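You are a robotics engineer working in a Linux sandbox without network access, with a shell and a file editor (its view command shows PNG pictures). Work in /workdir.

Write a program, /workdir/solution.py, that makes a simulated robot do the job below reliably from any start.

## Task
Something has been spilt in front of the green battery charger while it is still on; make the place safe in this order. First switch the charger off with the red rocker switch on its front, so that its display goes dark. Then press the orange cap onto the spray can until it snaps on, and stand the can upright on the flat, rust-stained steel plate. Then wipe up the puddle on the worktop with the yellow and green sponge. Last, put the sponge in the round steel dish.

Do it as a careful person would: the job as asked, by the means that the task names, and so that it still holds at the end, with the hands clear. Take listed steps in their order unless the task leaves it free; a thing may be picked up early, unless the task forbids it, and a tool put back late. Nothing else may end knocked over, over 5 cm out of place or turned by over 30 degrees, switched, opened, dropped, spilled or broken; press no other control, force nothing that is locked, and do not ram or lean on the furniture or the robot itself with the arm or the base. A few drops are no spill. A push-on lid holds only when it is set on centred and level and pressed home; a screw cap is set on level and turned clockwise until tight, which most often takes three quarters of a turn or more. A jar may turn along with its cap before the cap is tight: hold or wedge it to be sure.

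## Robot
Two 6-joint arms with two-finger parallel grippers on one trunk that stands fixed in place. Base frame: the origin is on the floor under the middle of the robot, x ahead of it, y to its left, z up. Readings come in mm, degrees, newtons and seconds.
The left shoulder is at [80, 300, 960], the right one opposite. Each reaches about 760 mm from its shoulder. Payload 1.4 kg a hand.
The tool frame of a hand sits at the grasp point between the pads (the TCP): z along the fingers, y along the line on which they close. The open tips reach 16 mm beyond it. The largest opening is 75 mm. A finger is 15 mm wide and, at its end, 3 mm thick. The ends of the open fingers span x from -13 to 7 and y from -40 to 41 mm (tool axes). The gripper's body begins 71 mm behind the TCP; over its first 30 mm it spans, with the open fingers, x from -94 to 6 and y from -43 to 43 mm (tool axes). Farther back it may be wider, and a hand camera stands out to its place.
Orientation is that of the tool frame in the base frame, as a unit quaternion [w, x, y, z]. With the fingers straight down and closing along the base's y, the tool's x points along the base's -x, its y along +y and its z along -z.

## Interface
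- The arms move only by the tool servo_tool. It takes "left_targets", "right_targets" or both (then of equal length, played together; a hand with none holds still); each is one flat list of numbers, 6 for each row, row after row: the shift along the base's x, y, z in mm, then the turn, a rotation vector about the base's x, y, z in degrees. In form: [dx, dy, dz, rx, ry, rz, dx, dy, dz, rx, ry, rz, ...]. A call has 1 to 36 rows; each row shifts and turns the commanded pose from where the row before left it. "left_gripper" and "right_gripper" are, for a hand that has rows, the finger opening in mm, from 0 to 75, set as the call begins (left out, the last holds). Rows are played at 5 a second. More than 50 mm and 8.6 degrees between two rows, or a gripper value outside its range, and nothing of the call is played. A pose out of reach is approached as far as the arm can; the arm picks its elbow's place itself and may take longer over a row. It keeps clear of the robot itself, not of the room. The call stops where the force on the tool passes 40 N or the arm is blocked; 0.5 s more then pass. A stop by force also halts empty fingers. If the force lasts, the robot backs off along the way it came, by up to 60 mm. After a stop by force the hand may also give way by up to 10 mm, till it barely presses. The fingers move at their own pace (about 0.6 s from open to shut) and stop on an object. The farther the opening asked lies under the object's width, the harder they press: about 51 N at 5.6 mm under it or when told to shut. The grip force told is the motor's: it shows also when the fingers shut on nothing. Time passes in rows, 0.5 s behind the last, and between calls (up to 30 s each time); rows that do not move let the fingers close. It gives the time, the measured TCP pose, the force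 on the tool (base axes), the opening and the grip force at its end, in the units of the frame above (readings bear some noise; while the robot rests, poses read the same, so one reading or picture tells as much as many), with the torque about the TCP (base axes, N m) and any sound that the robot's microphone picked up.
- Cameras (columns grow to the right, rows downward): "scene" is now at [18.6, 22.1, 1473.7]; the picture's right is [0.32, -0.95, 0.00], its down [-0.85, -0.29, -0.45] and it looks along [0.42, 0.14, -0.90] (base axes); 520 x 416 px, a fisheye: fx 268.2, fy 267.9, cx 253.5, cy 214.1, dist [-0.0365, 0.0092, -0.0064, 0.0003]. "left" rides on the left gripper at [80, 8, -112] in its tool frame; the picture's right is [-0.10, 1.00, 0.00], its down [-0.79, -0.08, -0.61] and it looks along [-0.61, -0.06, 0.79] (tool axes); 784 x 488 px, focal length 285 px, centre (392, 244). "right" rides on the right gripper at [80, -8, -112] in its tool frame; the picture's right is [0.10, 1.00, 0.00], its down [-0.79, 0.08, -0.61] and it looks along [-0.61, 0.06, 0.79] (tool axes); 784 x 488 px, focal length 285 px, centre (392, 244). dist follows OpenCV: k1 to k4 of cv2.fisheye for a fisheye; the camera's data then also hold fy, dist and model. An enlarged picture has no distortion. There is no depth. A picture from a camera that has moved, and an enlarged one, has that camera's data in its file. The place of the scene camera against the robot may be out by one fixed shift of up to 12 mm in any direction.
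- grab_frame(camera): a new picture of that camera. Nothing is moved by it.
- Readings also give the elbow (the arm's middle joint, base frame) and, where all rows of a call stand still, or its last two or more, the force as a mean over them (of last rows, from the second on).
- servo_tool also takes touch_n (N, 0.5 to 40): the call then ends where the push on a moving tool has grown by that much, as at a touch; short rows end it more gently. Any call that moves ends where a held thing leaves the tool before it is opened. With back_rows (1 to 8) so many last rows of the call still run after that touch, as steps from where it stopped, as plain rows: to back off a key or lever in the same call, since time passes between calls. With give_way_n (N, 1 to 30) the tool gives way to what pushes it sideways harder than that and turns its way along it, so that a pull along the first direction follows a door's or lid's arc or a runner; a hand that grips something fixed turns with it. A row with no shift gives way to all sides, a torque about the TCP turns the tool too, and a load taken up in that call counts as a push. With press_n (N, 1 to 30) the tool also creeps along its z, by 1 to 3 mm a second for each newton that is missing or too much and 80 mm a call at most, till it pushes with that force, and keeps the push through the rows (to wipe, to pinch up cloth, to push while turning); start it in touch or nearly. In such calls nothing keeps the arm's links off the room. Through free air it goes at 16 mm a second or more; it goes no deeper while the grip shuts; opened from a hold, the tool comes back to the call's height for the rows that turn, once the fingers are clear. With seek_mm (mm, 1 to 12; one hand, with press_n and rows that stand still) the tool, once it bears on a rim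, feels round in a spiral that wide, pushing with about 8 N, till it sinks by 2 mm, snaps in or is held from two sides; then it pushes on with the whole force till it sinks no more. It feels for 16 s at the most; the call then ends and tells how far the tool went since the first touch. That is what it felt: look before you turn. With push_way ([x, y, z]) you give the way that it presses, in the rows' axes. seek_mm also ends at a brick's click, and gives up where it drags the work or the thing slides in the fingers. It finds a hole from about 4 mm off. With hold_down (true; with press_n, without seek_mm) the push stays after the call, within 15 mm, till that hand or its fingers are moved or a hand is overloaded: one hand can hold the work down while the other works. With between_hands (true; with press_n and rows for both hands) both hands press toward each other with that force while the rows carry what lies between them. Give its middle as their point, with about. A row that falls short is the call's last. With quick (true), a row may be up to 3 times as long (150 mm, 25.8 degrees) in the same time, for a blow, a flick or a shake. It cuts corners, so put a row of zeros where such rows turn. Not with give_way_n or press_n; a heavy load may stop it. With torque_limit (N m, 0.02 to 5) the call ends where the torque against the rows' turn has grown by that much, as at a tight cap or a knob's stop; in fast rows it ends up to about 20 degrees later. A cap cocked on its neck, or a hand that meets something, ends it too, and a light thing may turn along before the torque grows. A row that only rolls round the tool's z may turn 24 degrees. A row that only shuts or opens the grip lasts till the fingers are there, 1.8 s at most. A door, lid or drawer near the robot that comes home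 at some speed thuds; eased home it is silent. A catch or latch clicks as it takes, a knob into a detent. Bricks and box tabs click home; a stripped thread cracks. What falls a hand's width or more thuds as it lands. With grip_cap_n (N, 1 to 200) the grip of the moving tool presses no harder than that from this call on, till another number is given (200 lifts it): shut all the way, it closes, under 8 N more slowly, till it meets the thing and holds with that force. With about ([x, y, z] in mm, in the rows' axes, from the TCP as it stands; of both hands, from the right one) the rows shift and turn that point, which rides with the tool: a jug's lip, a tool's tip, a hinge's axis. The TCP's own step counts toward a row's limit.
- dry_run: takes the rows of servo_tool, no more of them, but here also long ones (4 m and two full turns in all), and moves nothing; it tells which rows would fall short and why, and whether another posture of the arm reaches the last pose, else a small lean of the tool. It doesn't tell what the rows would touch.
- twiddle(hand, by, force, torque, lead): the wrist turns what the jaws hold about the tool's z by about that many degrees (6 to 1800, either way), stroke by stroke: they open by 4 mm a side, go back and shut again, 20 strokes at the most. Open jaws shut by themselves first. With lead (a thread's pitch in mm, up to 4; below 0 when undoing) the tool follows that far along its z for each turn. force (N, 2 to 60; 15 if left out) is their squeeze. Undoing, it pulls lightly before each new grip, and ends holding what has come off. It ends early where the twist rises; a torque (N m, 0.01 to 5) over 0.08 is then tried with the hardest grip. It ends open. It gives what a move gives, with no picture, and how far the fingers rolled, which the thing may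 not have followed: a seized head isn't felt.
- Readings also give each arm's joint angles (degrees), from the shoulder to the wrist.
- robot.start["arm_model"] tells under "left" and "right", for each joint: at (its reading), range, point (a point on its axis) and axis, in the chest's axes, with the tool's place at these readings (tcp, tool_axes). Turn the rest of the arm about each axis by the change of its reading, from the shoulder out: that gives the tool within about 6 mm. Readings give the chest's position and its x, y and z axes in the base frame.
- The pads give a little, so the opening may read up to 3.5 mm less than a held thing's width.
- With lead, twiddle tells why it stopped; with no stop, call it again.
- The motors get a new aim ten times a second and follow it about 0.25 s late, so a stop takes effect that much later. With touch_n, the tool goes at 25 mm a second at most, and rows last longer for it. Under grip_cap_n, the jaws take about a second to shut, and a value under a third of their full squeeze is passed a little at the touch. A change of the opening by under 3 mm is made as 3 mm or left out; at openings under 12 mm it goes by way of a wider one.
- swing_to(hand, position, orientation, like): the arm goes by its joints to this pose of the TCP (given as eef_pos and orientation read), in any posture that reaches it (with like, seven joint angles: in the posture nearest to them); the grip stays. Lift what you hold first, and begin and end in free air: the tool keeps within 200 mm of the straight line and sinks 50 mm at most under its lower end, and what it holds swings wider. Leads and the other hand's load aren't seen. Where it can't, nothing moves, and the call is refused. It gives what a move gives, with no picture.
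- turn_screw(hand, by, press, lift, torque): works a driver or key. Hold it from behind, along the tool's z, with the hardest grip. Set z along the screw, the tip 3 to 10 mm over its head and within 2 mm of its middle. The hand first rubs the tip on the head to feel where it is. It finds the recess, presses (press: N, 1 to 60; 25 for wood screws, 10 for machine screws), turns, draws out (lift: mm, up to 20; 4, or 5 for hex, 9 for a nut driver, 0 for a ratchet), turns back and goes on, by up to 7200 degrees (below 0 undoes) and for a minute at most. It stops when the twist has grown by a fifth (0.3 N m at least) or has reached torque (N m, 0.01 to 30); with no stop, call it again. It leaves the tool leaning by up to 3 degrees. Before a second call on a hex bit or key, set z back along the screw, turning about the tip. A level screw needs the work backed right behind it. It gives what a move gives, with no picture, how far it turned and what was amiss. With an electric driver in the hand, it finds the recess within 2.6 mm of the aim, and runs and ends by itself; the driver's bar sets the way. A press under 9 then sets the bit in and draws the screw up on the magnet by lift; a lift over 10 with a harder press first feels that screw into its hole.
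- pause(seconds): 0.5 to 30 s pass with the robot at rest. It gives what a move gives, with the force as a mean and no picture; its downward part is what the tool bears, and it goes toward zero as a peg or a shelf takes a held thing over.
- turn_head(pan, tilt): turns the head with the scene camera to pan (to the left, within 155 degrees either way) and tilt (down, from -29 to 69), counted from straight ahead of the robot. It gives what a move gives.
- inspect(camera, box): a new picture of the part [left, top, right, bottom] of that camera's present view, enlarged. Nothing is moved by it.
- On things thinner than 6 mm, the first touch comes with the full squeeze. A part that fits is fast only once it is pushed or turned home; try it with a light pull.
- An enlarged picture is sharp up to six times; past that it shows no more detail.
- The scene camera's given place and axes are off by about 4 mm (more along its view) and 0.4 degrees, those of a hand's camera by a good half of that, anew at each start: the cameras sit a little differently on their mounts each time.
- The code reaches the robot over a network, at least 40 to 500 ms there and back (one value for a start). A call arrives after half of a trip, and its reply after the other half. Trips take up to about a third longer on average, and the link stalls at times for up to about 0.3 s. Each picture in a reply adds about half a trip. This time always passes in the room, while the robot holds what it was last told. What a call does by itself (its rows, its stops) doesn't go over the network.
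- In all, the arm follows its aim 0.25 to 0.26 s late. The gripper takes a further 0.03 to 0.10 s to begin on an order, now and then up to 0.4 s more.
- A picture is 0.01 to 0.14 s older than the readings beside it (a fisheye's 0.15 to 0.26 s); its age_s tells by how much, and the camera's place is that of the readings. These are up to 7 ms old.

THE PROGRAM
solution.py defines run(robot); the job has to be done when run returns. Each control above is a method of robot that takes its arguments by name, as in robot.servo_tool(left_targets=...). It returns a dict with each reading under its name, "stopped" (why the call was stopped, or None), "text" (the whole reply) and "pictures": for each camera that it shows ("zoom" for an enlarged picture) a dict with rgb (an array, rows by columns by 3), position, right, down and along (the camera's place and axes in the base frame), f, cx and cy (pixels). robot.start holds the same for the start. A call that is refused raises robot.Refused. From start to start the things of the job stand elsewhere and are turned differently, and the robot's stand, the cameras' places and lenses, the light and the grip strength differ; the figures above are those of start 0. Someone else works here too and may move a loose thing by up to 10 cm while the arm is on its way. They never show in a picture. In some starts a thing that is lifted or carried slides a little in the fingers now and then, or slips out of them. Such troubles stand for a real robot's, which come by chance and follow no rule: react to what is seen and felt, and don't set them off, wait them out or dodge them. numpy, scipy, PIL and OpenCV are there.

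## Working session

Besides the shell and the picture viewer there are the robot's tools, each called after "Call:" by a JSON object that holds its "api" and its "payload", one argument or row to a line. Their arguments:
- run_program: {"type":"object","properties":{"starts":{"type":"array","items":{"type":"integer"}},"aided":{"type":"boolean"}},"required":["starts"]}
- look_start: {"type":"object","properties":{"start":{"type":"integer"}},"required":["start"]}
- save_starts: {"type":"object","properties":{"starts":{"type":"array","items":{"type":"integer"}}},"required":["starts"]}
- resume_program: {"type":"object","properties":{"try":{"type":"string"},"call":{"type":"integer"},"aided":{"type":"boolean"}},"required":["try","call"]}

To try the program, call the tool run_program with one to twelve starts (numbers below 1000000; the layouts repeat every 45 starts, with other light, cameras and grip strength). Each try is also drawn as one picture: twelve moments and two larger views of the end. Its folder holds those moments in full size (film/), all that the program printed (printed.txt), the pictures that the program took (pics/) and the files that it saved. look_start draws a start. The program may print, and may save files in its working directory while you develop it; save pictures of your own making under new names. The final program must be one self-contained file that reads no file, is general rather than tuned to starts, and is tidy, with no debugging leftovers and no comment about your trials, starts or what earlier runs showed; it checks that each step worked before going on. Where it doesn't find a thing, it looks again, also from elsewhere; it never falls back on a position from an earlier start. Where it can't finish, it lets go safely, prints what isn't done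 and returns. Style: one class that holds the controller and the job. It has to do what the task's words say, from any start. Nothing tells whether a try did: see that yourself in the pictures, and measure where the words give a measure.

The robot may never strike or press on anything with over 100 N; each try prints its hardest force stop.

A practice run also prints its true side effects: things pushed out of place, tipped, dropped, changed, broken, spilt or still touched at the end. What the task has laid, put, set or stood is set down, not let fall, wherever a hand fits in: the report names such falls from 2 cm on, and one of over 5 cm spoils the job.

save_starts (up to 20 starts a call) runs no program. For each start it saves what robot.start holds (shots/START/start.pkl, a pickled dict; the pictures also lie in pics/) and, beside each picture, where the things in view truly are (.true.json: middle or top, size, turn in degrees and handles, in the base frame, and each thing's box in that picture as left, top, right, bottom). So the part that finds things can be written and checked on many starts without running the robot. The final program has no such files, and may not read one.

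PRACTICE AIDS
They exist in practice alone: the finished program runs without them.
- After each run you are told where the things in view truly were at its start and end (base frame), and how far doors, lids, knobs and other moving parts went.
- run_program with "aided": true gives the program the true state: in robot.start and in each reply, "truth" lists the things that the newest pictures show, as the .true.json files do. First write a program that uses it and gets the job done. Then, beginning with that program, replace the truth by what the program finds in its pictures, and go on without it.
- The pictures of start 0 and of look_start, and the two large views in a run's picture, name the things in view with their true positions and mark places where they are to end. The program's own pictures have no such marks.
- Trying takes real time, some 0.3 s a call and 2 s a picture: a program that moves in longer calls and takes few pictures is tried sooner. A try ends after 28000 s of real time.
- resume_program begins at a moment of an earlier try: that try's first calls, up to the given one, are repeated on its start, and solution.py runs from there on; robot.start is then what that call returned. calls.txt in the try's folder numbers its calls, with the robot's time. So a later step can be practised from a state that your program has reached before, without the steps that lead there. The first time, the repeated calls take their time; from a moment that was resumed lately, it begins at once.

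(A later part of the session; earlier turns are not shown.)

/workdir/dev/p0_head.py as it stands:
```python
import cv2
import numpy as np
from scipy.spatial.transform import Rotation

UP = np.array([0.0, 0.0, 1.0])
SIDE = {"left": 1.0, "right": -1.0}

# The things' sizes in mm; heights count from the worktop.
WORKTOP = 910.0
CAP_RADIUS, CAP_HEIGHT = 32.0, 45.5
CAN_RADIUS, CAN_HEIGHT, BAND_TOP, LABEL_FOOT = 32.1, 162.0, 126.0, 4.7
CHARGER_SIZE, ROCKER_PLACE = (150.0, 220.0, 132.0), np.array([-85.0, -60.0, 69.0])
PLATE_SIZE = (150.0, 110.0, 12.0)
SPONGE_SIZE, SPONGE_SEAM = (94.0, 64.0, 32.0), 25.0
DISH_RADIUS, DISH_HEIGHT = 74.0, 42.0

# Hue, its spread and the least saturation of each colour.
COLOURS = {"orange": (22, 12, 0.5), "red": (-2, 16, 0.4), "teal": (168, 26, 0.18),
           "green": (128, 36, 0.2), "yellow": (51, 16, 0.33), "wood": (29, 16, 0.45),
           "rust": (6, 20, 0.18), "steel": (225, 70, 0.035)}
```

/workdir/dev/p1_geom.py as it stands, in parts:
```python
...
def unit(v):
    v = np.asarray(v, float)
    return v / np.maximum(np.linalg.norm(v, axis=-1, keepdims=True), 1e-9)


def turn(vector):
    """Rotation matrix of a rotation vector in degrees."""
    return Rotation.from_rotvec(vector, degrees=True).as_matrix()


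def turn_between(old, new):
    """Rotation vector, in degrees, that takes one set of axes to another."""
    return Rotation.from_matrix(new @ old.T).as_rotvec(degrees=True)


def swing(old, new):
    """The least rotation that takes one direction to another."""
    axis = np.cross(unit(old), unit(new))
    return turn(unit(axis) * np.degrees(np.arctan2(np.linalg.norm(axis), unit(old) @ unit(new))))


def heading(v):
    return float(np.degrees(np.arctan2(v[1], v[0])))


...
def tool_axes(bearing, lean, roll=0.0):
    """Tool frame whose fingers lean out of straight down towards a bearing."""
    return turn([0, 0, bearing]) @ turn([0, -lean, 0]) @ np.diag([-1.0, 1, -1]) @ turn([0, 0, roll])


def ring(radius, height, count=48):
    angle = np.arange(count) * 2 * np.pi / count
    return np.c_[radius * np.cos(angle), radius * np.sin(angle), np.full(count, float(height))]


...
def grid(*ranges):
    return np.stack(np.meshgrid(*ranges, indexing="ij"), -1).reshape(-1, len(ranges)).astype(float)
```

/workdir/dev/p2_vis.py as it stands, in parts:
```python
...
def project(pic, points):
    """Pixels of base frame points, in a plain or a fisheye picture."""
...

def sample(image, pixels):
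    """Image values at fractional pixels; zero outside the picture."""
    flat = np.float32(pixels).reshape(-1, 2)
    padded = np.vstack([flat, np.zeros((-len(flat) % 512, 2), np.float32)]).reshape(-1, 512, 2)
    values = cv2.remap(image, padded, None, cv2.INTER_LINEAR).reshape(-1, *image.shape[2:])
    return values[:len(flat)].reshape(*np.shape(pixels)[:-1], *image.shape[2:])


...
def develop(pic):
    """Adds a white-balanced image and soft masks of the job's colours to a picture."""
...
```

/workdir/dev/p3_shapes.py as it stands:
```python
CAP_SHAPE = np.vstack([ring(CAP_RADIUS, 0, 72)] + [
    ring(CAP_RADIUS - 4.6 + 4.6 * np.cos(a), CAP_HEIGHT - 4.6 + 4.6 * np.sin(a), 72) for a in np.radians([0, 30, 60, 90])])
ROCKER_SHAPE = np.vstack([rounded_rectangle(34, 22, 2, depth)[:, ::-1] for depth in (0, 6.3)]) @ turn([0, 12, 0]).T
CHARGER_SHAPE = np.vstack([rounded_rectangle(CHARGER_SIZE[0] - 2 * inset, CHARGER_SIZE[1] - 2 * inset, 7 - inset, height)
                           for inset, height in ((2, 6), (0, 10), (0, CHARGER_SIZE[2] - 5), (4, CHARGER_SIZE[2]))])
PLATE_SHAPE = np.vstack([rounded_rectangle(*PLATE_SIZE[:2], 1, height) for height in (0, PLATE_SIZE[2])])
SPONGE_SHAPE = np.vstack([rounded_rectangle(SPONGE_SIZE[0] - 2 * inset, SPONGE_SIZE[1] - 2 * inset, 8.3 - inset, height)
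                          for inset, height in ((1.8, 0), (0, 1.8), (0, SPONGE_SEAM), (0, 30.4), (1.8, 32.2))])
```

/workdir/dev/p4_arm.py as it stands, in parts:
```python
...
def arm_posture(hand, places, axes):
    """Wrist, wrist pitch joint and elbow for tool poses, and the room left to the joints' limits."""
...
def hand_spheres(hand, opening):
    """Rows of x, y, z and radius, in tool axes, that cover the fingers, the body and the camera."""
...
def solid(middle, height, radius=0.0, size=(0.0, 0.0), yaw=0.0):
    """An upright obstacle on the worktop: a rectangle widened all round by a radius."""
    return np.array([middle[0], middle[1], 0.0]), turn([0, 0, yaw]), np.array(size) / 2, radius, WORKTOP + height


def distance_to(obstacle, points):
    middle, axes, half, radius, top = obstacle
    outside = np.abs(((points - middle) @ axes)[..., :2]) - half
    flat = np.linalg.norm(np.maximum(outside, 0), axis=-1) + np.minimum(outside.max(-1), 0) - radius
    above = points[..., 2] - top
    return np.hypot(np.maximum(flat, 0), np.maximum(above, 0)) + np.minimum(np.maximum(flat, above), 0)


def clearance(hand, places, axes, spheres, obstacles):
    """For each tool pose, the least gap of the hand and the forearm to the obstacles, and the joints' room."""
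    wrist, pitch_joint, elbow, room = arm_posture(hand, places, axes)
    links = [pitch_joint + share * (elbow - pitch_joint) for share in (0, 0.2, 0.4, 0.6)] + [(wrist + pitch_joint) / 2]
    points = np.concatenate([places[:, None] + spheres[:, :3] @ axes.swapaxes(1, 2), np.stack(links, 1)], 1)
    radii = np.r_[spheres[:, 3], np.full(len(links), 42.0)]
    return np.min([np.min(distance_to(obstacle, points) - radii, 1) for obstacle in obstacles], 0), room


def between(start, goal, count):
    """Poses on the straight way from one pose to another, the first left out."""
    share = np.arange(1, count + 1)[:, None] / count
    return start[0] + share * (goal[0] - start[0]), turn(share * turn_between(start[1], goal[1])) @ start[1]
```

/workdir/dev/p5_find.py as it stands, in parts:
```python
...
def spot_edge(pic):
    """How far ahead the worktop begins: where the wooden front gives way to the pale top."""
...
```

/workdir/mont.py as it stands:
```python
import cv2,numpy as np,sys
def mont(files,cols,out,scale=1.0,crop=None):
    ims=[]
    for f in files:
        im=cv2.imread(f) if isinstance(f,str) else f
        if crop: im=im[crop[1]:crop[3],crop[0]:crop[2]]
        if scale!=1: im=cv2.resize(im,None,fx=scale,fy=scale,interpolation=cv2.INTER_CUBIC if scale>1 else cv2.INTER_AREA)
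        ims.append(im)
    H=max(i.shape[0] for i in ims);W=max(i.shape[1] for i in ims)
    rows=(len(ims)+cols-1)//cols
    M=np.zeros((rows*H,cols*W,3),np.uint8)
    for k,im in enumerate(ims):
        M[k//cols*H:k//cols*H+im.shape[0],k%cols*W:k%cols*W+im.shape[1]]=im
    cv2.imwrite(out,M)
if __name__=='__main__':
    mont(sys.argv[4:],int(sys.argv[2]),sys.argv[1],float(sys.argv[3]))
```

View /workdir/v/m1.png

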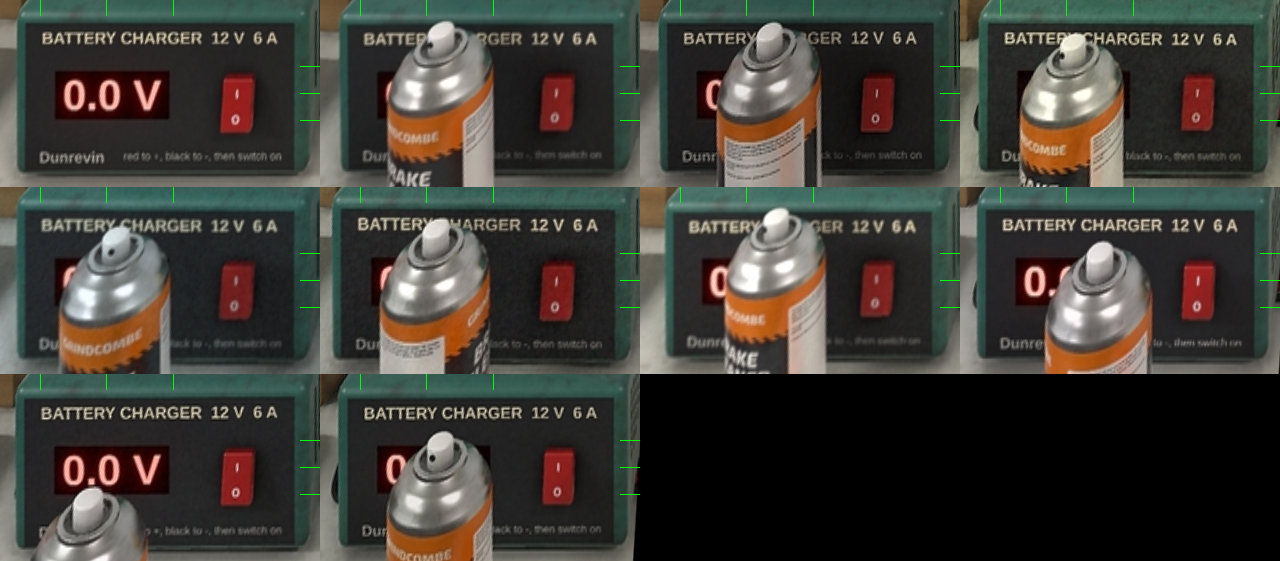

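```bash
cd /workdir; python3 - <<'E'
s=open('dev/p4_arm.py').read()
s=s.replace('''def clearance(hand, places, axes, spheres, obstacles):
    """For each tool pose, the least gap of the hand and the forearm to the obstacles, and the joints' room."""
    wrist, pitch_joint, elbow, room = arm_posture(hand, places, axes)
''','''def in_sight(eye, points, obstacles, margin):
    """Which points no obstacle hides from an eye."""
    free, ways = np.ones(points.shape[:-1], bool), unit(eye - points)
    for obstacle in obstacles:
        near = free & (distance_to(obstacle, points) < 300)
        for length in range(0, 280, 10):
            near[near] = free[near] = distance_to(obstacle, points[near] + length * ways[near]) > margin
    return free


def clearance(hand, places, axes, spheres, obstacles):
    """For each tool pose, the least gap of the hand and the forearm to the obstacles."""
    wrist, pitch_joint, elbow, _ = arm_posture(hand, places, axes)
''')
s=s.replace("for obstacle in obstacles], 0), room","for obstacle in obstacles], 0)")
s=s.replace("near[near] = free[near] = distance_to(obstacle, points[near] + length * ways[near]) > margin","""free[near] = distance_to(obstacle, points[near] + length * ways[near]) > margin
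            near &= free""")
open('dev/p4_arm.py','w').write(s)
E
cat > dev/p6_job.py <<'E'

# ---------------------------------------------------------------- the controller and the job

OUTLINES = {"cap": cap_outline, "can": can_outline, "rocker": rocker_outline,
            "plate": plate_outline, "sponge": sponge_outline}
SPOTTERS = {"charger": spot_charger, "can": spot_can, "cap": spot_cap,
            "plate": spot_plate, "sponge": spot_sponge, "dish": spot_dish}
# The height of each thing's middle, and the radius of a ball that holds it.
BALLS = {"cap": (23, 42), "can": (85, 95), "rocker": (0, 25), "charger": (66, 150),
         "plate": (6, 95), "sponge": (16, 60), "dish": (21, 80)}


class Job:
    """Makes the place safe. All poses are kept in the frame in which the scene camera sees the things."""

    def __init__(self, robot):
        self.robot, self.now = robot, robot.start
        self.things, self.edge = {}, None
        self.head_view, self.mounts = None, {}
        self.shift = {hand: np.zeros(3) for hand in SIDE}
        self.skew = {hand: np.eye(3) for hand in SIDE}

    # ------------------------------------------------------------ moving

    def reading(self, hand):
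        """The tool's pose as the motors tell it."""
        w, x, y, z = self.now[hand + "_orientation"]
        return np.array(self.now[hand + "_eef_pos"], float), Rotation.from_quat([x, y, z, w]).as_matrix()

    def pose(self, hand):
        """The tool's pose, corrected by what its camera has seen."""
        place, axes = self.reading(hand)
        return place + self.shift[hand], self.skew[hand] @ axes

    def opening(self, hand):
        return self.now[hand + "_opening"]

    def servo(self, hand, rows, opening=None, **options):
        """Plays rows of shifts and turns; gives why the call was stopped, if it was."""
        if opening is not None:
            options[hand + "_gripper"] = float(opening)
        self.now = self.robot.servo_tool(**{hand + "_targets": np.ravel(rows).tolist()}, **options)
        return self.now["stopped"]

    def grip(self, hand, opening, **options):
        self.servo(hand, np.zeros((4, 6)), opening, **options)

    def move(self, hand, place, axes=None, step=30.0, **options):
        """Goes straight to a pose."""
        here, facing = self.pose(hand)
        way = np.r_[place - here, turn_between(facing, facing if axes is None else axes)]
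        count = int(np.clip(np.ceil(max(np.linalg.norm(way[:3]), 4.2 * np.linalg.norm(way[3:])) / step), 1, 36))
        return self.servo(hand, np.tile(way / count, (count, 1)), **options)

    def settle(self, hand, place, axes, within=1.5, step=15.0):
        """Goes straight to a pose and takes up what the soft joints leave over."""
        for _ in range(5):
            here, facing = self.pose(hand)
            if np.linalg.norm(place - here) < within and np.linalg.norm(turn_between(facing, axes)) < 0.6 * within:
                return
            if self.move(hand, place, axes, step):
                raise RuntimeError(f"the {hand} arm was stopped: {self.now['stopped']}")
        if np.linalg.norm(place - self.pose(hand)[0]) > within + 6:
            raise RuntimeError(f"the {hand} hand does not get to its place")

    def obstacles(self, *left_out):
        found = {"worktop": [solid([self.edge + 500, 0], 0, size=(1000, 3000))]}
        for name, (place, axes) in self.things.items():
            found[name] = solids_of(name, place, heading(axes[:, 0]))
        return [obstacle for name in found if name not in left_out for obstacle in found[name]]

    def room(self, hand, places, axes):
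        return arm_posture(hand, places - self.shift[hand], axes)[3]

    def travel(self, hand, place, axes, load=None, step=30.0):
        """Goes to a pose by the way that keeps the hand, and the spheres of its load, best clear of everything."""
        start, obstacles = self.pose(hand), self.obstacles()
        spheres = hand_spheres(hand, self.opening(hand))
        if load is not None:
            spheres = np.vstack([spheres, load])
        ways = [[start, (place, axes)]]
        for rise, back in grid([0, 30, 60, 100, 150, 200], [0, 50, 110] if load is None else [0]):
            top = max(start[0][2], place[2], min(start[0][2], place[2]) + rise)
            ways.append([start] + [(np.r_[p[:2], top] - back * unit(a[:, 2] * [1, 1, 0]), a)
                                   for p, a in (start, (place, axes))] + [(place, axes)])

        def cost(way):
            total = 0.0
            for first, second in zip(way, way[1:]):
                length = np.linalg.norm(second[0] - first[0]) + 2 * np.linalg.norm(turn_between(first[1], second[1]))
                places, frames = between(first, second, int(length / 15) + 1)
                tight = np.maximum(30 - clearance(hand, places, frames, spheres, obstacles), 0)
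                short = np.maximum(5 - self.room(hand, places, frames), 0)
                total += length * (1 + np.mean((tight / 10) ** 4 + short ** 2))
            return total

        for stop in min(ways, key=cost)[1:]:
            here = self.pose(hand)
            if np.linalg.norm(stop[0] - here[0]) > 8 or np.linalg.norm(turn_between(here[1], stop[1])) > 3:
                if self.move(hand, *stop, step):
                    raise RuntimeError(f"the {hand} arm was stopped: {self.now['stopped']}")

    def unfold(self):
        """Brings both hands up from in front of the bench and out of the scene camera's view."""
        for hand, side in SIDE.items():
            self.move(hand, np.array([250, 300 * side, 1000]), tool_axes(0, 10))
            self.move(hand, *parking(hand))

    def park(self, hand):
        self.travel(hand, *parking(hand))

    # ------------------------------------------------------------ seeing

    def turn_head(self, pan, tilt):
        self.now = self.robot.turn_head(pan=pan, tilt=tilt)
        self.head_view = self.robot.grab_frame(camera="scene")["pictures"]["scene"]

    def mount(self, hand):
        """A hand camera's whole view, in tool axes."""
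        if hand not in self.mounts:
            place, axes = self.reading(hand)
            pic = self.robot.grab_frame(camera=hand)["pictures"][hand]
            self.mounts[hand] = carried(pic, axes.T, -axes.T @ place)
        return self.mounts[hand]

    def look(self, camera, middle, radius):
        """An enlarged picture of the ball round a point."""
        if camera == "scene":
            view = self.head_view
        else:
            place, axes = self.pose(camera)
            view = carried(self.mount(camera), axes, place)
        way = unit(middle - view["position"])
        across = unit(np.cross(view["down"], way))
        rim = project(view, middle + ring(radius, 0) @ np.array([across, np.cross(way, across), way]))
        size = np.array(view["rgb"].shape[1::-1])
        low = np.clip(rim.min(0), 0, size - 40)
        box = [int(v) for v in (*low, *np.clip(rim.max(0), low + 40, size))]
        pic = self.robot.inspect(camera=camera, box=box)["pictures"]["zoom"]
        if camera != "scene":
            pic = carried(pic, self.skew[camera], place - self.skew[camera] @ self.reading(camera)[0])
        return develop(pic)

    def survey(self, *names):
        """Finds everything on the worktop anew; looks on, also from elsewhere, for the things named."""
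        found = {}
        for pan, tilt in ((0, 45), (20, 35), (-20, 35)):
            self.turn_head(pan, tilt)
            for aside in (0, 340, -340):
                pic = self.look("scene", np.array([620, aside, WORKTOP + 40]), 260)
                self.edge = self.edge or spot_edge(pic)
                for name, spot in SPOTTERS.items():
                    seen = spot(pic)
                    if seen and (name not in found or seen[2] > found[name][2]):
                        found[name] = seen
            if self.edge and all(name in found for name in names):
                break
        self.things = {name: seen[:2] for name, seen in found.items()}
        for name in names:
            if name not in found:
                raise RuntimeError(f"the {name} is not to be seen")
        if not self.edge:
            raise RuntimeError("the worktop's edge is not to be seen")

    def measure(self, pic, name, place, axes, span, least=0.55):
        """The pose of a thing in a hand camera's picture, sought within span mm of a guess."""
        steps = np.arange(-span, span + 1, 2.0)
        way = unit(place + BALLS[name][0] * axes[:, 2] - pic["position"])
        across = unit(np.cross(pic["down"], way))
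        shifts = grid(steps, steps, steps[::max(len(steps) // 4, 1)]) @ np.array([across, np.cross(way, across), way])
        place, axes, share = fit(pic, OUTLINES[name], place, axes, shifts, (20, 20, 20, 3, 3, 3))
        if share < least:
            raise RuntimeError(f"the {name} is not where it was")
        return place, axes

    def register(self, hand, name, seen, upright=True):
        """Corrects the hand's pose so that a thing which its camera has seen is where it is known to stand."""
        tool = self.pose(hand)[0]
        fix = swing(seen[1][:, 2], UP) if upright else np.eye(3)
        self.skew[hand] = fix @ self.skew[hand]
        self.shift[hand] = self.shift[hand] + self.things[name][0] - tool - fix @ (seen[0] - tool)
        self.things[name] = self.things[name][0], fix @ seen[1] if name == "sponge" else self.things[name][1]

    def sight(self, hand, name, span):
        place, axes = self.things[name]
        pic = self.look(hand, place + BALLS[name][0] * UP, BALLS[name][1] + span)
        self.register(hand, name, self.measure(pic, name, place, axes, span), name != "rocker")

    # ------------------------------------------------------------ the charger

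    def find_rocker(self):
        place, axes = self.things["charger"]
        place = place + axes @ ROCKER_PLACE
        steps = np.arange(-20, 21, 2.0)
        place, _, share = fit(self.look("scene", place, 70), rocker_outline, place, axes @ turn([0, 12, 0]),
                              grid([0], steps, steps) @ axes.T, (0.01, 20, 20, 0.01, 0.01, 0.01))
        if share < 0.4:
            raise RuntimeError("the rocker switch is not to be seen")
        self.things["rocker"] = place, axes @ turn([0, 12, 0])
        return place, axes

    def switch_off(self, hand="left"):
        """Presses the lower half of the rocker with the shut fingers."""
        rocker, front = self.find_rocker()
        inward, spot = front[:, 0], rocker + front @ [-2, 0, -9]
        choices = grid(np.arange(-20, 51, 5), np.arange(50, 86, 5), np.arange(-100, 101, 20))
        axes = front @ np.array([tool_axes(*choice) for choice in choices])
        fingers = axes[..., 2]
        stations = [spot + 4 * inward - 16 * fingers, spot - 10 * inward - 30 * fingers, spot - 76 * fingers]
        spheres, obstacles = hand_spheres(hand, 0), self.obstacles("charger")
        gap = np.min([clearance(hand, places, axes, spheres, obstacles) for places in stations], 0)
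        room = self.room(hand, stations[0], axes)
        score = np.minimum(np.minimum(gap, room), 30) - 0.02 * np.abs(choices[:, 2]) - 1000 * (fingers @ inward < 0.6)
        if score.max() < 3:
            raise RuntimeError("there is no free way to the rocker switch")
        axes = axes[np.argmax(score)]
        touching = spot - 16 * axes[:, 2]
        self.grip(hand, 0, grip_cap_n=200)
        self.travel(hand, touching - 120 * axes[:, 2], axes)
        self.sight(hand, "rocker", 36)
        self.settle(hand, touching - 60 * axes[:, 2], axes, 3)
        self.sight(hand, "rocker", 12)
        self.settle(hand, touching - 14 * inward, axes)
        self.move(hand, touching + 12 * inward, axes, 4, touch_n=10)
        self.move(hand, touching - 14 * inward, axes)
        self.move(hand, touching - 100 * axes[:, 2], axes)

    # ------------------------------------------------------------ the can

    def radial(self, hand, place):
        return heading(place - self.shift[hand] - [60, 300 * SIDE[hand], 0])

    def take_cap(self, hand):
        """Takes the cap from the side, leaning so that the hand can also bring it over the can."""
        cap, can = self.things["cap"][0], self.things["can"][0]
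        choices = grid(np.arange(-40, 61, 5), np.arange(44, 70, 2))
        axes = np.array([tool_axes(*choice) for choice in choices])
        hold, ahead = cap + CAP_GRIP * UP, unit(axes[..., 2] * [1, 1, 0])
        spheres = hand_spheres(hand, 75)
        gap = np.min([clearance(hand, hold - back * ahead, axes, spheres, self.obstacles("cap", "worktop"))
                      for back in (0, 25, 50)], 0)
        ground = np.min([clearance(hand, hold - back * ahead, axes, spheres, self.obstacles(*self.things))
                         for back in (0, 50)], 0)
        over_can = np.array([tool_axes(self.radial(hand, can), lean) for lean in choices[:, 1]])
        room = np.minimum(self.room(hand, hold, axes), self.room(hand, can + (CAN_HEIGHT + 12 + CAP_GRIP) * UP, over_can))
        score = np.min([gap, 2 * ground, room], 0).clip(None, 25) - 0.01 * np.abs(choices[:, 0] - self.radial(hand, cap))
        best = np.argmax(score)
        if score[best] < 2:
            raise RuntimeError("there is no free way to the cap")
        axes, ahead = axes[best], ahead[best]
        self.grip(hand, 75)
        self.travel(hand, hold - 90 * ahead + 35 * UP, axes)
        self.sight(hand, "cap", 36)
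        self.settle(hand, hold - 48 * ahead + 6 * UP, axes, 2.5)
        self.sight(hand, "cap", 12)
        self.settle(hand, hold, axes, step=10)
        self.sight(hand, "cap", 8)
        self.settle(hand, hold, axes)
        self.grip(hand, 0, grip_cap_n=200)
        return over_can[best]
E
cat >> dev/p4_arm.py <<'E'
def solids_of(name, place, yaw):
    """The obstacles that stand for a thing."""
    shapes = {"charger": [(CHARGER_SIZE[2] + 3, 0, CHARGER_SIZE[:2]), (174, 8, (0, 120))],
              "can": [(140, 33), (CAN_HEIGHT, 18)], "cap": [(CAP_HEIGHT, 33)],
              "plate": [(PLATE_SIZE[2], 0, PLATE_SIZE[:2])], "sponge": [(SPONGE_SIZE[2], 0, SPONGE_SIZE[:2])],
              "dish": [(DISH_HEIGHT, DISH_RADIUS + 1)]}
    return [solid(place, *shape, yaw=yaw) for shape in shapes.get(name, [])]


def parking(hand):
    return np.array([240.0, 520 * SIDE[hand], 1110.0]), tool_axes(50 * SIDE[hand], 55)

E
python3 - <<'E'
s=open('/workdir/dev/p2_vis.py').read()
s=s.replace('''def sample(image''','''def carried(pic, rotation, shift):
    """The same picture, with its camera's pose told in another frame."""
    return dict(pic, position=rotation @ pic["position"] + shift,
                **{way: rotation @ pic[way] for way in ("right", "down", "along")})


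def sample(image''')
open('/workdir/dev/p2_vis.py','w').write(s)
s=open('/workdir/dev/p0_head.py').read()
s=s.replace("CAP_RADIUS, CAP_HEIGHT = 32.0, 45.5","CAP_RADIUS, CAP_HEIGHT, CAP_GRIP = 32.0, 45.5, 29.0")
open('/workdir/dev/p0_head.py','w').write(s)
E
cat > dev/dbg.py <<'E'

import pickle, time
np.set_printoptions(precision=1, suppress=True, linewidth=200)
_fit = fit
LOG = []
FITS = []
def fit(pic, outline, place, axes, shifts, slack):
    out = _fit(pic, outline, place, axes, shifts, slack)
    FITS.append((outline, place, axes, out))
    return out
def say(*a):
    LOG.append(' '.join(str(x) for x in a))
class Dbg(Job):
    count = 0
    ncall = 0
    def servo(self, hand, rows, opening=None, **o):
        before = self.pose(hand)
        r = super().servo(hand, rows, opening, **o)
        p, a = self.pose(hand); w = np.sum(rows, 0)
        say(f"t{self.now['time']:.0f} {hand[0]} n{len(rows)} {w[:3]} {w[3:]} -> {p} err {p-before[0]-w[:3]} {turn_between(turn(w[3:])@before[1],a)} F{np.array(self.now[hand+'_wrist_force'])} op{self.opening(hand)} g{self.now[hand+'_grip_force']}", o or '', r or '', *[f'{k}={v}' for k, v in self.now.items() if 'sound' in k or 'heard' in k])
        if 'press_n' in o or 'touch_n' in o or r: say('   TEXT', ' | '.join(l for l in self.now['text'].split('\n') if not l.startswith(('left_', 'right_', 'chest', 'time', 'head'))))
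        return r
    def measure(self, pic, name, place, axes, *a, **k):
        try:
            return super().measure(pic, name, place, axes, *a, **k)
        finally:
            ol, p0, a0, (p, ax, sh) = FITS[-1]
            im = pic['rgb'][..., ::-1].copy()
            for P, N, c in ol(pic, p, ax):
                for u in project(pic, P): cv2.circle(im, (int(u[0]*16), int(u[1]*16)), 14, (0, 255, 0), -1, cv2.LINE_AA, 4)
            Dbg.count += 1
            cv2.imwrite(f'fit{Dbg.count:02d}_{name}.jpg', im[::-1, ::-1])
            pickle.dump(({k: v for k, v in pic.items() if k in ('rgb','position','right','down','along','f','cx','cy')}, name, place, axes, a, k), open(f'fit{Dbg.count:02d}_{name}.pkl', 'wb'))
            say(f'  fit{Dbg.count:02d} {name} d {p-place} rot {turn_between(axes,ax)} share {sh:.2f} dist {np.linalg.norm(p-pic["position"]):.0f}')
    def register(self, hand, *a, **k):
        super().register(hand, *a, **k)
        say('  shift', self.shift[hand], 'skew', turn_between(np.eye(3), self.skew[hand]))
    def survey(self, *a, **k):
        try: return super().survey(*a, **k)
        finally: say('survey', self.edge, *[f'{n} {p[:2]} {heading(ax[:,0]):.0f}' for n, (p, ax) in self.things.items()])
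    def snap(self, cam, tag, middle=None, radius=None):
        pic = self.robot.grab_frame(camera=cam)['pictures'][cam] if middle is None else self.look(cam, middle, radius)
        im = pic['rgb'][..., ::-1]
        cv2.imwrite(f'snap_{tag}.jpg', im if cam == 'scene' else im[::-1, ::-1])
        return pic
def flush():
    open('log.txt', 'w').write('\n'.join(LOG) + '\n')
E
cat > dev/build.sh <<'E'
#!/bin/bash
cd /workdir/dev; cat p0_head.py p1_geom.py p2_vis.py p3_shapes.py p4_arm.py p5_find.py p6_job.py "$@" > ../solution.py; python3 -m pyflakes ../solution.py 2>/dev/null; python3 -c "exec(open('../solution.py').read())"
E
chmod +x dev/build.sh
cat > dev/e4.py <<'E'
def run(robot):
    j = Dbg(robot)
    try:
        j.unfold(); j.survey('charger', 'can', 'cap')
        j.switch_off(); j.snap('left', 'after')
        j.park('left'); j.survey('charger', 'can', 'cap')
        over = j.take_cap('left'); j.snap('left', 'held')
        h = 'left'
        tool, ax = j.pose(h); cap = j.things.pop('cap')[0]; can = j.things['can'][0]
        rel = ax.T @ (cap - tool), ax.T
        def held():
            t, a = j.pose(h); return t + a @ rel[0], a @ rel[1]
        j.move(h, tool + 30 * UP, step=10)
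        p = j.measure(j.look(h, held()[0] + 23 * UP, 55), 'cap', *held(), 10)
        j.move(h, tool + (CAN_HEIGHT + 15) * UP, step=20)
        j.move(h, can + (CAN_HEIGHT + 15 + CAP_GRIP) * UP, over, 20)
        j.snap('left', 'over')
        for hz, span in ((165, 24), (142, 10), (136, 6), (136, 6)):
            pic = j.look(h, can + 110 * UP, 110)
            c = j.measure(pic, 'cap', *held(), 6)
            t, a = j.pose(h); rel = a.T @ (c[0] - t), a.T @ c[1]
            j.register(h, 'can', j.measure(pic, 'can', *j.things['can'], span))
            c = held(); t, a = j.pose(h)
            fix = swing(c[1][:, 2], UP)
            say('cap-can', c[0] - can, turn_between(np.eye(3), fix))
            j.settle(h, can + hz * UP + fix @ (t - c[0]), fix @ a, 1.0, 8)
        j.snap('left', 'pre', can + 130 * UP, 70)
    except RuntimeError as e:
        print('ERR', e)
    finally:
        flush()
E
dev/build.sh dbg.py e4.py
```

```text
(no output)
```

Call:
{"api": "run_program", "payload": {
  "starts": [0],
  "aided": true
}}

```text
start 0: the program ran to its end; ended at 70 s after 66 calls; force stops 0; side effects: lubricant can/cap is still touched; sponge was laid on the spill, not wiped over it; picture: runs/009_start0/film.png
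truly, at the start (base frame, mm): charger switch middle [669.0, 180.0, 979.0], turned to 12.0 degrees (shut -12.0, open 12.0); brake cleaner can middle [546.0, 249.0, 991.0], turned -34.0 degrees; steel plate middle [570.0, 365.0, 916.0], turned 0.0 degrees; sponge middle [512.0, -203.0, 926.0]; steel parts dish middle [664.0, -301.0, 931.0], turned -100.0 degrees; lid middle [550.0, 140.0, 933.0], turned -90.0 degrees; eighth drawer middle [660.0, -505.0, 757.0], slid to 0.0 (shut 0.0, open 420.0)
truly, at the end (base frame, mm): charger switch middle [669.0, 180.0, 979.0], turned to 12.0 degrees (shut -12.0, open 12.0); brake cleaner can middle [546.0, 249.0, 991.0], turned -34.0 degrees; steel plate middle [570.0, 365.0, 916.0], turned 0.0 degrees; sponge middle [512.0, -203.0, 926.0]; steel parts dish middle [664.0, -301.0, 931.0], turned -100.0 degrees; lid middle [546.0, 246.0, 1068.0], turned -104.0 degrees; battery charger middle [750.0, 240.0, 997.0], turned -90.0 degrees; red charger lead middle [767.0, 187.0, 921.0]; black charger lead middle [780.0, 236.0, 915.0]; red charger clamp middle [785.0, 52.0, 937.0], turned -167.0 degrees; black charger clamp middle [755.0, 33.0, 919.0], turned 180.0 degrees; seventh drawer middle [660.0, 49.0, 757.0], slid to 0.0 (shut 0.0, open 420.0); socket case lid middle [621.0, 634.0, 920.0], turned to -0.0 degrees (shut 180.0, open 0.0); nail middle [880.0, 530.0, 998.0], slid to 0.0 (shut 0.0, open 32.0)
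truly, parts that move: charger switch turns from -12 (shut) to 12 (open) degrees: 12 at the start, 12 to 12 on the way, 12 at the end; eighth drawer slides from 0 (shut) to 420 (open) mm: 0 at the start, 0 to 0 on the way, 0 at the end; socket case lid turns from 180 (shut) to 0 (open) degrees: -0 at the start, -0 to -0 on the way, -0 at the end; seventh drawer slides from 0 (shut) to 420 (open) mm: 0 at the start, 0 to 0 on the way, 0 at the end; nail slides from 0 (shut) to 32 (open) mm: 0 at the start, 0 to 0 on the way, 0 at the end
```

```bash
cd /workdir/runs/009_start0; cat log.txt | cut -c1-260; ls; python3 ../../mont.py ../../v/m1.png 4 0.5 fit*.jpg snap*.jpg
```

```text
t2 l n5 [-55.8   0.5 115.2] [ -0.4 -10.    0.5] -> [249.7 299.9 996.2] err [-0.3 -0.1 -3.8] [ 0.1  0.6 -0.1] F[-2.4 -1.6 -3.9] op74.9 g0.0  
t4 l n10 [ -9.7 220.1 113.8] [ 19.7 -42.7  47.3] -> [ 238.4  517.2 1109.5] err [-1.6 -2.8 -0.5] [-0.1  0.3 -0.4] F[ 0.8 -0.9 -2.5] op74.9 g0.0  
t6 r n5 [-56.4   0.4 115.8] [-0.3 -9.8 -0. ] -> [ 249.1 -300.2  996.2] err [-0.9 -0.2 -3.8] [0.1 0.6 0.2] F[-0.3  0.  -3.3] op74.9 g0.0  
t8 r n10 [  -9.1 -219.8  113.8] [-19.9 -42.6 -47.5] -> [ 238.6 -517.5 1111.1] err [-1.4  2.5  1.1] [-0.1  0.2  0.2] F[-0.2  2.1 -2.7] op74.9 g0.1  
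survey 460.0 cap [549.1 135.4] -0 sponge [ 511.7 -207.3] 87 charger [748.1 235.1] -1 can [545.5 244.5] 0 plate [572.6 362.3] -0 dish [ 664.5 -307. ] 0
t15 l n4 [0. 0. 0.] [0. 0. 0.] -> [ 239.6  518.8 1111.6] err [1.6 1.2 1.7] [ 0.2 -0.6  0.2] F[ 0.2 -0.3 -1.5] op0.0 g38.9 {'grip_cap_n': 200} 
t19 l n18 [ 323.7 -421.2  -81.7] [ -5.6 -18.7  -1.2] -> [ 562.2   99.7 1035.7] err [-1.1  2.1  5.8] [-0.2  0.1 -0.1] F[-7.4  8.5 -3.9] op0.0 g39.3  
  fit01 rocker d [ 7.2 10.1 -6. ] rot [-2.1 -5.5  1.2] share 0.99 dist 273
  shift [ -7.2 -10.1   6. ] skew [0. 0. 0.]
t21 l n6 [ 50.8  42.  -37.2] [ 0.2 -0.1  0.1] -> [ 606.   130.7 1010.8] err [ 0.2 -0.9  6.3] [ 0.2 -1.3  0.3] F[ 0.7 -1.5  1.9] op0.0 g39.5  
t22 l n1 [-0.2  0.9 -6.3] [-0.2  1.3 -0.3] -> [ 606.3  130.6 1004.1] err [ 0.5 -1.  -0.4] [-0.  -0.1 -0. ] F[-1.7  0.6  0.6] op0.0 g39.7  
  fit02 rocker d [3.1 4.5 1.8] rot [-2.5 -5.   2.2] share 0.95 dist 210
  shift [-10.3 -14.6   4.3] skew [0. 0. 0.]
t24 l n4 [ 31.1  39.7 -23.2] [0.  0.1 0. ] -> [634.4 166.3 980.2] err [0.1 0.5 1. ] [ 0.  -0.1  0. ] F[-1.3  0.   2.1] op0.0 g39.4  
t25 l n7 [25.9 -1.1 -1. ] [-0.   0.1 -0. ] -> [635.  165.5 974.2] err [-25.3   0.3  -5. ] [ 0.2  0.5 -0.1] F[ 3.5 -2.1  0.1] op0.0 g38.9 {'touch_n': 10} stopped in row 2 (left hand): the force on the tool changed by as much as was asked; the commanded pose now
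   TEXT left joints allow a turn about the tool's z of: [180.0, -60.0] | stopped in row 2 (left hand): the force on the tool changed by as much as was asked; the commanded pose now lies on the row's line, as far along as the tool got
t26 l n1 [-0.7  0.3  5. ] [-0.2 -0.5  0.1] -> [634.3 165.9 974. ] err [ 0.   0.1 -5.2] [ 0.3  0.4 -0. ] F[ 7.7 -5.1  1. ] op0.0 g39.7  
t27 l n4 [-56.8 -57.   47.5] [-0.3 -0.4  0. ] -> [ 578.2  110.2 1018.1] err [ 0.7  1.3 -3.4] [0.1 0.6 0. ] F[-0.9  1.8 -3.2] op0.0 g39.1  
t31 l n18 [-338.2  409.8   91.9] [ 5.4 18.6  1.2] -> [ 239.8  520.6 1120.8] err [-0.2  0.6 10.8] [-0.1 -1.3  0.2] F[ 0.2 -2.1 -4.1] op0.0 g39.3  
survey 460.0 cap [549.1 135.4] -0 sponge [ 511.7 -207.3] 87 charger [748.2 235.1] -1 can [545.5 244.5] 0 plate [572.6 362.4] -0 dish [ 664.5 -307. ] 0
t37 l n4 [0. 0. 0.] [0. 0. 0.] -> [ 239.3  520.1 1121.1] err [-0.4 -0.6  0.2] [-0.2  0.1  0. ] F[-0.3 -1.7 -0.7] op74.9 g0.0  
t41 l n17 [ 221.2 -400.3 -147.1] [  5.3  -6.8 -40.1] -> [457.5 123.6 972.4] err [-3.   3.8 -1.6] [-0.1  0.4  0.1] F[-5.6  3.2 -0.2] op74.9 g0.2  
  fit03 cap d [-7.6 -6.7  0.9] rot [2.3 1.9 0.1] share 0.98 dist 224
  shift [-4.6 -5.5  0.7] skew [-2.3 -1.9  0. ]
t43 l n4 [ 38.7  -5.6 -23.8] [ 2.4  1.5 -0.1] -> [501.4 124.7 946.7] err [-0.5 -2.4  1.7] [ 0.1 -0.2 -0.1] F[-5.7  2.6 -0.6] op74.9 g0.1  
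t44 l n1 [ 0.5  2.4 -1.7] [-0.1  0.2  0.1] -> [503.3 126.6 946.9] err [ 1.4 -0.5  1.9] [-0.1 -0.4 -0. ] F[-2.2  0.   1.7] op74.9 g0.0  
  fit04 cap d [ 1.   3.4 -0.1] rot [-0.1  0.  -0.1] share 0.83 dist 184
  shift [-5.6 -9.   0.7] skew [-2.2 -1.9 -0. ]
t46 l n5 [46.8 12.3 -7.9] [-0.   0.4  0. ] -> [547.1 136.2 937.7] err [-2.   0.8 -1.3] [ 0.2  0.4 -0. ] F[-5.6  2.1  1.2] op74.9 g0.1  
t46 l n1 [ 2.  -0.8  1.3] [-0.2 -0.4  0. ] -> [550.3 134.7 940. ] err [ 1.2 -0.7  1. ] [-0.1 -0.   0.1] F[-5.2  1.1  0.3] op74.9 g0.1  
t47 l n1 [-1.2  0.7 -1. ] [ 0.1  0.  -0.1] -> [550.5 134.9 940.3] err [ 1.4 -0.5  1.3] [-0.1  0.  -0.1] F[ 0.6 -0.5  0.5] op74.9 g0.0  
t48 l n1 [-1.4  0.5 -1.3] [ 0.1 -0.   0.1] -> [550.8 135.  940.5] err [ 1.7 -0.4  1.5] [-0.1 -0.1  0.1] F[ 1.1 -0.7  0.9] op74.9 g0.1  
t49 l n1 [-1.7  0.4 -1.5] [ 0.1  0.1 -0.1] -> [548.9 136.1 937. ] err [-0.2  0.7 -2. ] [-0.  0. -0.] F[ 1.3 -2.4  0.7] op74.9 g0.1  
  fit05 cap d [ 1.1  0.5 -0.4] rot [-0.3 -0.1 -0.4] share 0.83 dist 137
  shift [-6.6 -9.7  1.1] skew [-1.8 -1.8 -0. ]
t50 l n1 [ 1.2 -0.   1.6] [-0.3 -0.1  0. ] -> [548.  135.6 937.2] err [-1.1  0.2 -1.8] [ 0.3  0.2 -0. ] F[-1.8 -0.1  0.9] op74.9 g0.0  
t51 l n1 [ 1.1 -0.2  1.8] [-0.3 -0.2  0. ] -> [549.  135.1 938.3] err [-0.1 -0.3 -0.7] [ 0.  -0.2  0. ] F[ 0.2 -1.3  0.3] op74.9 g0.0  
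t52 l n4 [0. 0. 0.] [0. 0. 0.] -> [549.2 135.2 938.2] err [ 0.2  0.1 -0.1] [-0.  -0.  -0.2] F[-1.7 -0.6  0.1] op63.7 g51.3 {'grip_cap_n': 200} 
t54 l n3 [ 0.  0. 30.] [0. 0. 0.] -> [548.9 135.  959.4] err [-0.3 -0.2 -8.8] [0.4 0.9 0.1] F[-0.9  0.4 -3.1] op63.7 g50.9  
  fit06 cap d [-3.   1.6 -1. ] rot [ 0.   2.4 -0.4] share 0.94 dist 133
t56 l n8 [  0.3   0.2 155.8] [0. 0. 0.] -> [ 547.9  136.1 1127.9] err [-1.3  0.9 12.7] [-0.7 -1.2 -0.1] F[-7.4  3.  -6.3] op63.7 g51.4  
t58 l n6 [ -2.4 108.4 -11.9] [  0.4   0.5 -14.7] -> [ 548.   243.3 1106.2] err [ 2.5 -1.2 -9.8] [0.5 0.6 0.2] F[ 2.4 -0.4  1.2] op63.7 g50.7  
  fit07 cap d [-1.5  2.1 -0.8] rot [ 0.3  1.9 -0.2] share 0.88 dist 134
  fit08 can d [ 5.2 -1.2  2.5] rot [-0.1 -2.7 -0.1] share 0.87 dist 223
  shift [-2.6 -9.  -1.5] skew [-1.7  0.9  0. ]
cap-can [  3.2   2.2 164.7] [-1.1 -5.4  0. ]
t59 l n3 [-6.  -1.7  0.5] [-1.1 -5.4  0. ] -> [ 546.6  243.3 1105.5] err [0.6 1.  1.4] [ 0.4  0.1 -0.2] F[ 4.9 -1.   3.5] op63.7 g50.9  
t60 l n1 [-0.6 -1.  -1.4] [-0.4 -0.1  0.2] -> [ 545.6  242.2 1104.2] err [-0.4 -0.1  0.1] [0.1 0.  0. ] F[4.1 0.1 2.2] op63.7 g50.9  
  fit09 cap d [-0.6  0.3 -0.3] rot [ 0.  -0.3  0.2] share 0.79 dist 133
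  fit10 can d [-0.4 -1.6 -0.5] rot [0.1 0.2 0. ] share 0.85 dist 216
  shift [-3.  -7.  -0.9] skew [-1.8  0.7  0. ]
cap-can [ -1.3   2.1 165.3] [-0.   0.5  0. ]
t62 l n3 [  1.6  -2.1 -23.3] [-0.   0.5 -0. ] -> [ 545.7  243.6 1085.5] err [-1.1  1.5  4. ] [-0.1 -0.4  0. ] F[3.7 0.4 1.8] op63.7 g50.2  
t62 l n1 [ 1.1 -1.5 -4. ] [ 0.1  0.4 -0. ] -> [ 546.   242.  1084.1] err [-0.8 -0.1  2.6] [-0.1 -0.6  0. ] F[-1.1  1.   1.4] op63.7 g50.6  
t63 l n1 [ 0.8  0.1 -2.6] [ 0.1  0.6 -0. ] -> [ 546.5  241.9 1081.6] err [-0.3 -0.2  0.1] [-0.1 -0.2 -0.1] F[-2.1 -0.8  1.3] op63.7 g50.6  
  fit11 cap d [ 0.2 -0.4  0. ] rot [-0.2 -0.6  0.1] share 0.58 dist 133
  fit12 can d [-1.1 -0.4 -1.4] rot [0.1 0.8 0. ] share 1.00 dist 197
  shift [-4.3 -6.3  0.4] skew [-1.9 -0.1  0. ]
cap-can [ -0.8   0.1 143.5] [0.4 1.5 0. ]
t64 l n1 [ 1.6 -0.3 -7.5] [ 0.4  1.5 -0. ] -> [ 546.2  242.6 1072.9] err [-0.6  0.3 -2.5] [-0.  -0.   0.2] F[-4.4  1.3 -2.7] op63.7 g50.9  
t65 l n1 [ 0.6 -0.3  2.5] [ 0.   0.  -0.2] -> [ 546.3  241.9 1075.6] err [-0.5 -0.4  0.2] [-0.2 -0.2  0.1] F[-6.4  1.2 -3.3] op63.7 g51.6  
  fit13 cap d [ 0.1  0.5 -0.1] rot [-0.6 -0.7 -0. ] share 0.63 dist 133
  fit14 can d [-0.4  0.5 -0.2] rot [0.  0.3 0.1] share 0.98 dist 194
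  shift [-4.8 -6.7  0.6] skew [-1.9 -0.4  0. ]
cap-can [ -0.7  -0.4 136.3] [0.8 1.2 0. ]
t66 l n1 [ 1.4  0.  -0.4] [ 0.8  1.2 -0. ] -> [ 548.1  241.6 1076.1] err [0.9 0.1 0.7] [-0.3  0.2 -0. ] F[-0.1  1.6  0.6] op63.7 g50.8  
t67 l n1 [-0.9 -0.1 -0.7] [ 0.3 -0.2  0. ] -> [ 548.2  241.7 1076. ] err [1.  0.2 0.6] [-0.3  0.2 -0. ] F[-1.5  1.4 -1.5] op63.7 g50.8  
t68 l n1 [-1.  -0.2 -0.6] [ 0.3 -0.2  0. ] -> [ 547.9  240.7 1074.3] err [ 0.7 -0.8 -1.1] [0.5 0.2 0.1] F[ 4.2 -0.3  1.8] op63.7 g51.1  
t69 l n1 [-0.7  0.8  1.1] [-0.5 -0.2 -0.1] -> [ 547.6  241.1 1073.1] err [ 0.4 -0.4 -2.3] [0.5 0.3 0. ] F[ 3.  -0.7  1.6] op63.7 g51.0  
t70 l n1 [-0.4  0.4  2.3] [-0.5 -0.3 -0. ] -> [ 547.5  240.8 1073.1] err [ 0.3 -0.7 -2.3] [ 0.1  0.1 -0.3] F[ 3.7 -0.5  0.6] op63.7 g50.7  
calls.txt
film
film.png
fit01_rocker.jpg
fit01_rocker.pkl
fit02_rocker.jpg
fit02_rocker.pkl
fit03_cap.jpg
fit03_cap.pkl
fit04_cap.jpg
fit04_cap.pkl
fit05_cap.jpg
fit05_cap.pkl
fit06_cap.jpg
fit06_cap.pkl
fit07_cap.jpg
fit07_cap.pkl
fit08_can.jpg
fit08_can.pkl
fit09_cap.jpg
fit09_cap.pkl
fit10_can.jpg
fit10_can.pkl
fit11_cap.jpg
fit11_cap.pkl
fit12_can.jpg
fit12_can.pkl
fit13_cap.jpg
fit13_cap.pkl
fit14_can.jpg
fit14_can.pkl
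log.txt
pics
printed.txt
snap_after.jpg
snap_held.jpg
snap_over.jpg
snap_pre.jpg
solution.py
```

View /workdir/v/m1.png

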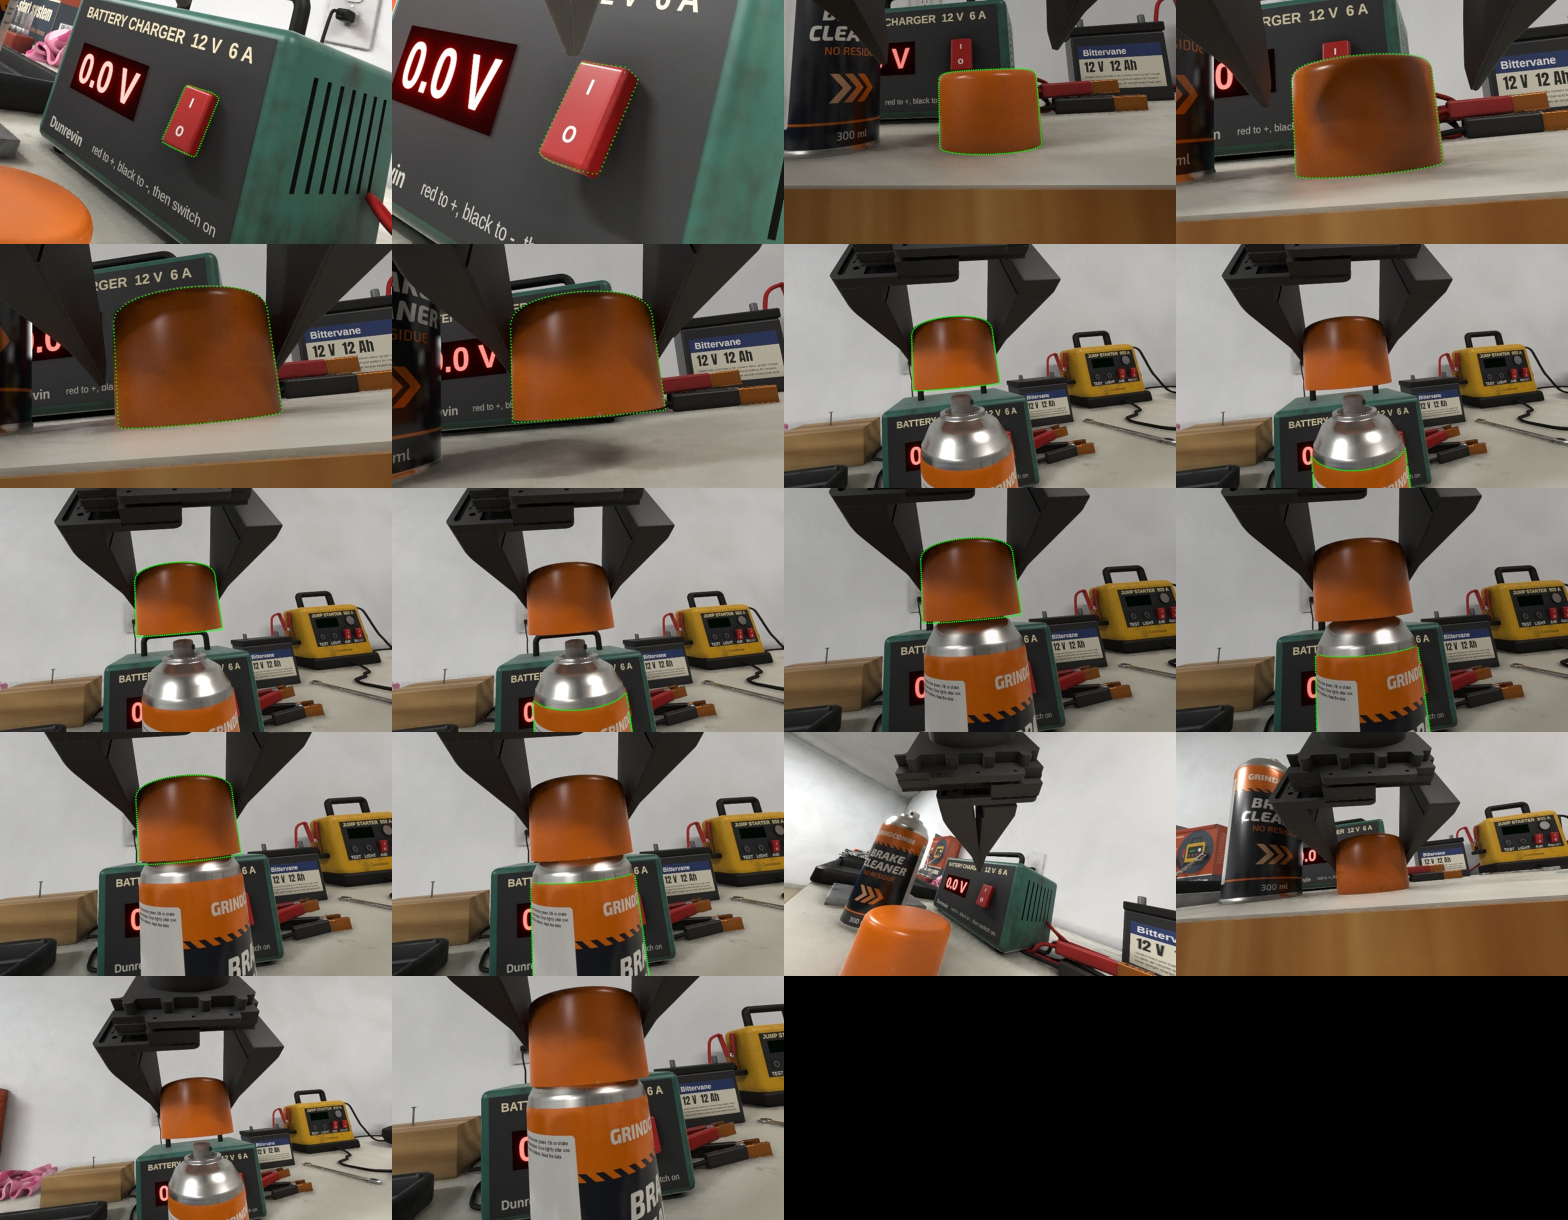

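```bash
cd /workdir; tail -4 runs/009_start0/calls.txt | cut -c1-200; cat > dev/e5.py <<'E'
def run(robot):
    j = Dbg(robot); h='left'
    try:
        j.now = robot.pause(seconds=0.5)
        print(j.now['text'])
        t, a = j.pose(h); mid = t - 29 * UP
        for n, f in ((8, 5), (8, 12), (8, 20), (8,28)):
            j.servo(h, np.zeros((n, 6)), press_n=f, push_way=[0, 0, -1])
            j.snap(h, f'p{f:02d}', mid, 70)
        print(list(j.now))
        j.move(h, j.pose(h)[0] + 30 * UP, step=5)
        j.snap(h, 'up')
    except RuntimeError as e:
        print('ERR', e)
    finally:
        flush()
E
dev/build.sh dbg.py e5.py
```

```text
63 67.9 s servo_tool
64 68.8 s servo_tool
65 69.5 s servo_tool
66 69.6 s inspect
```

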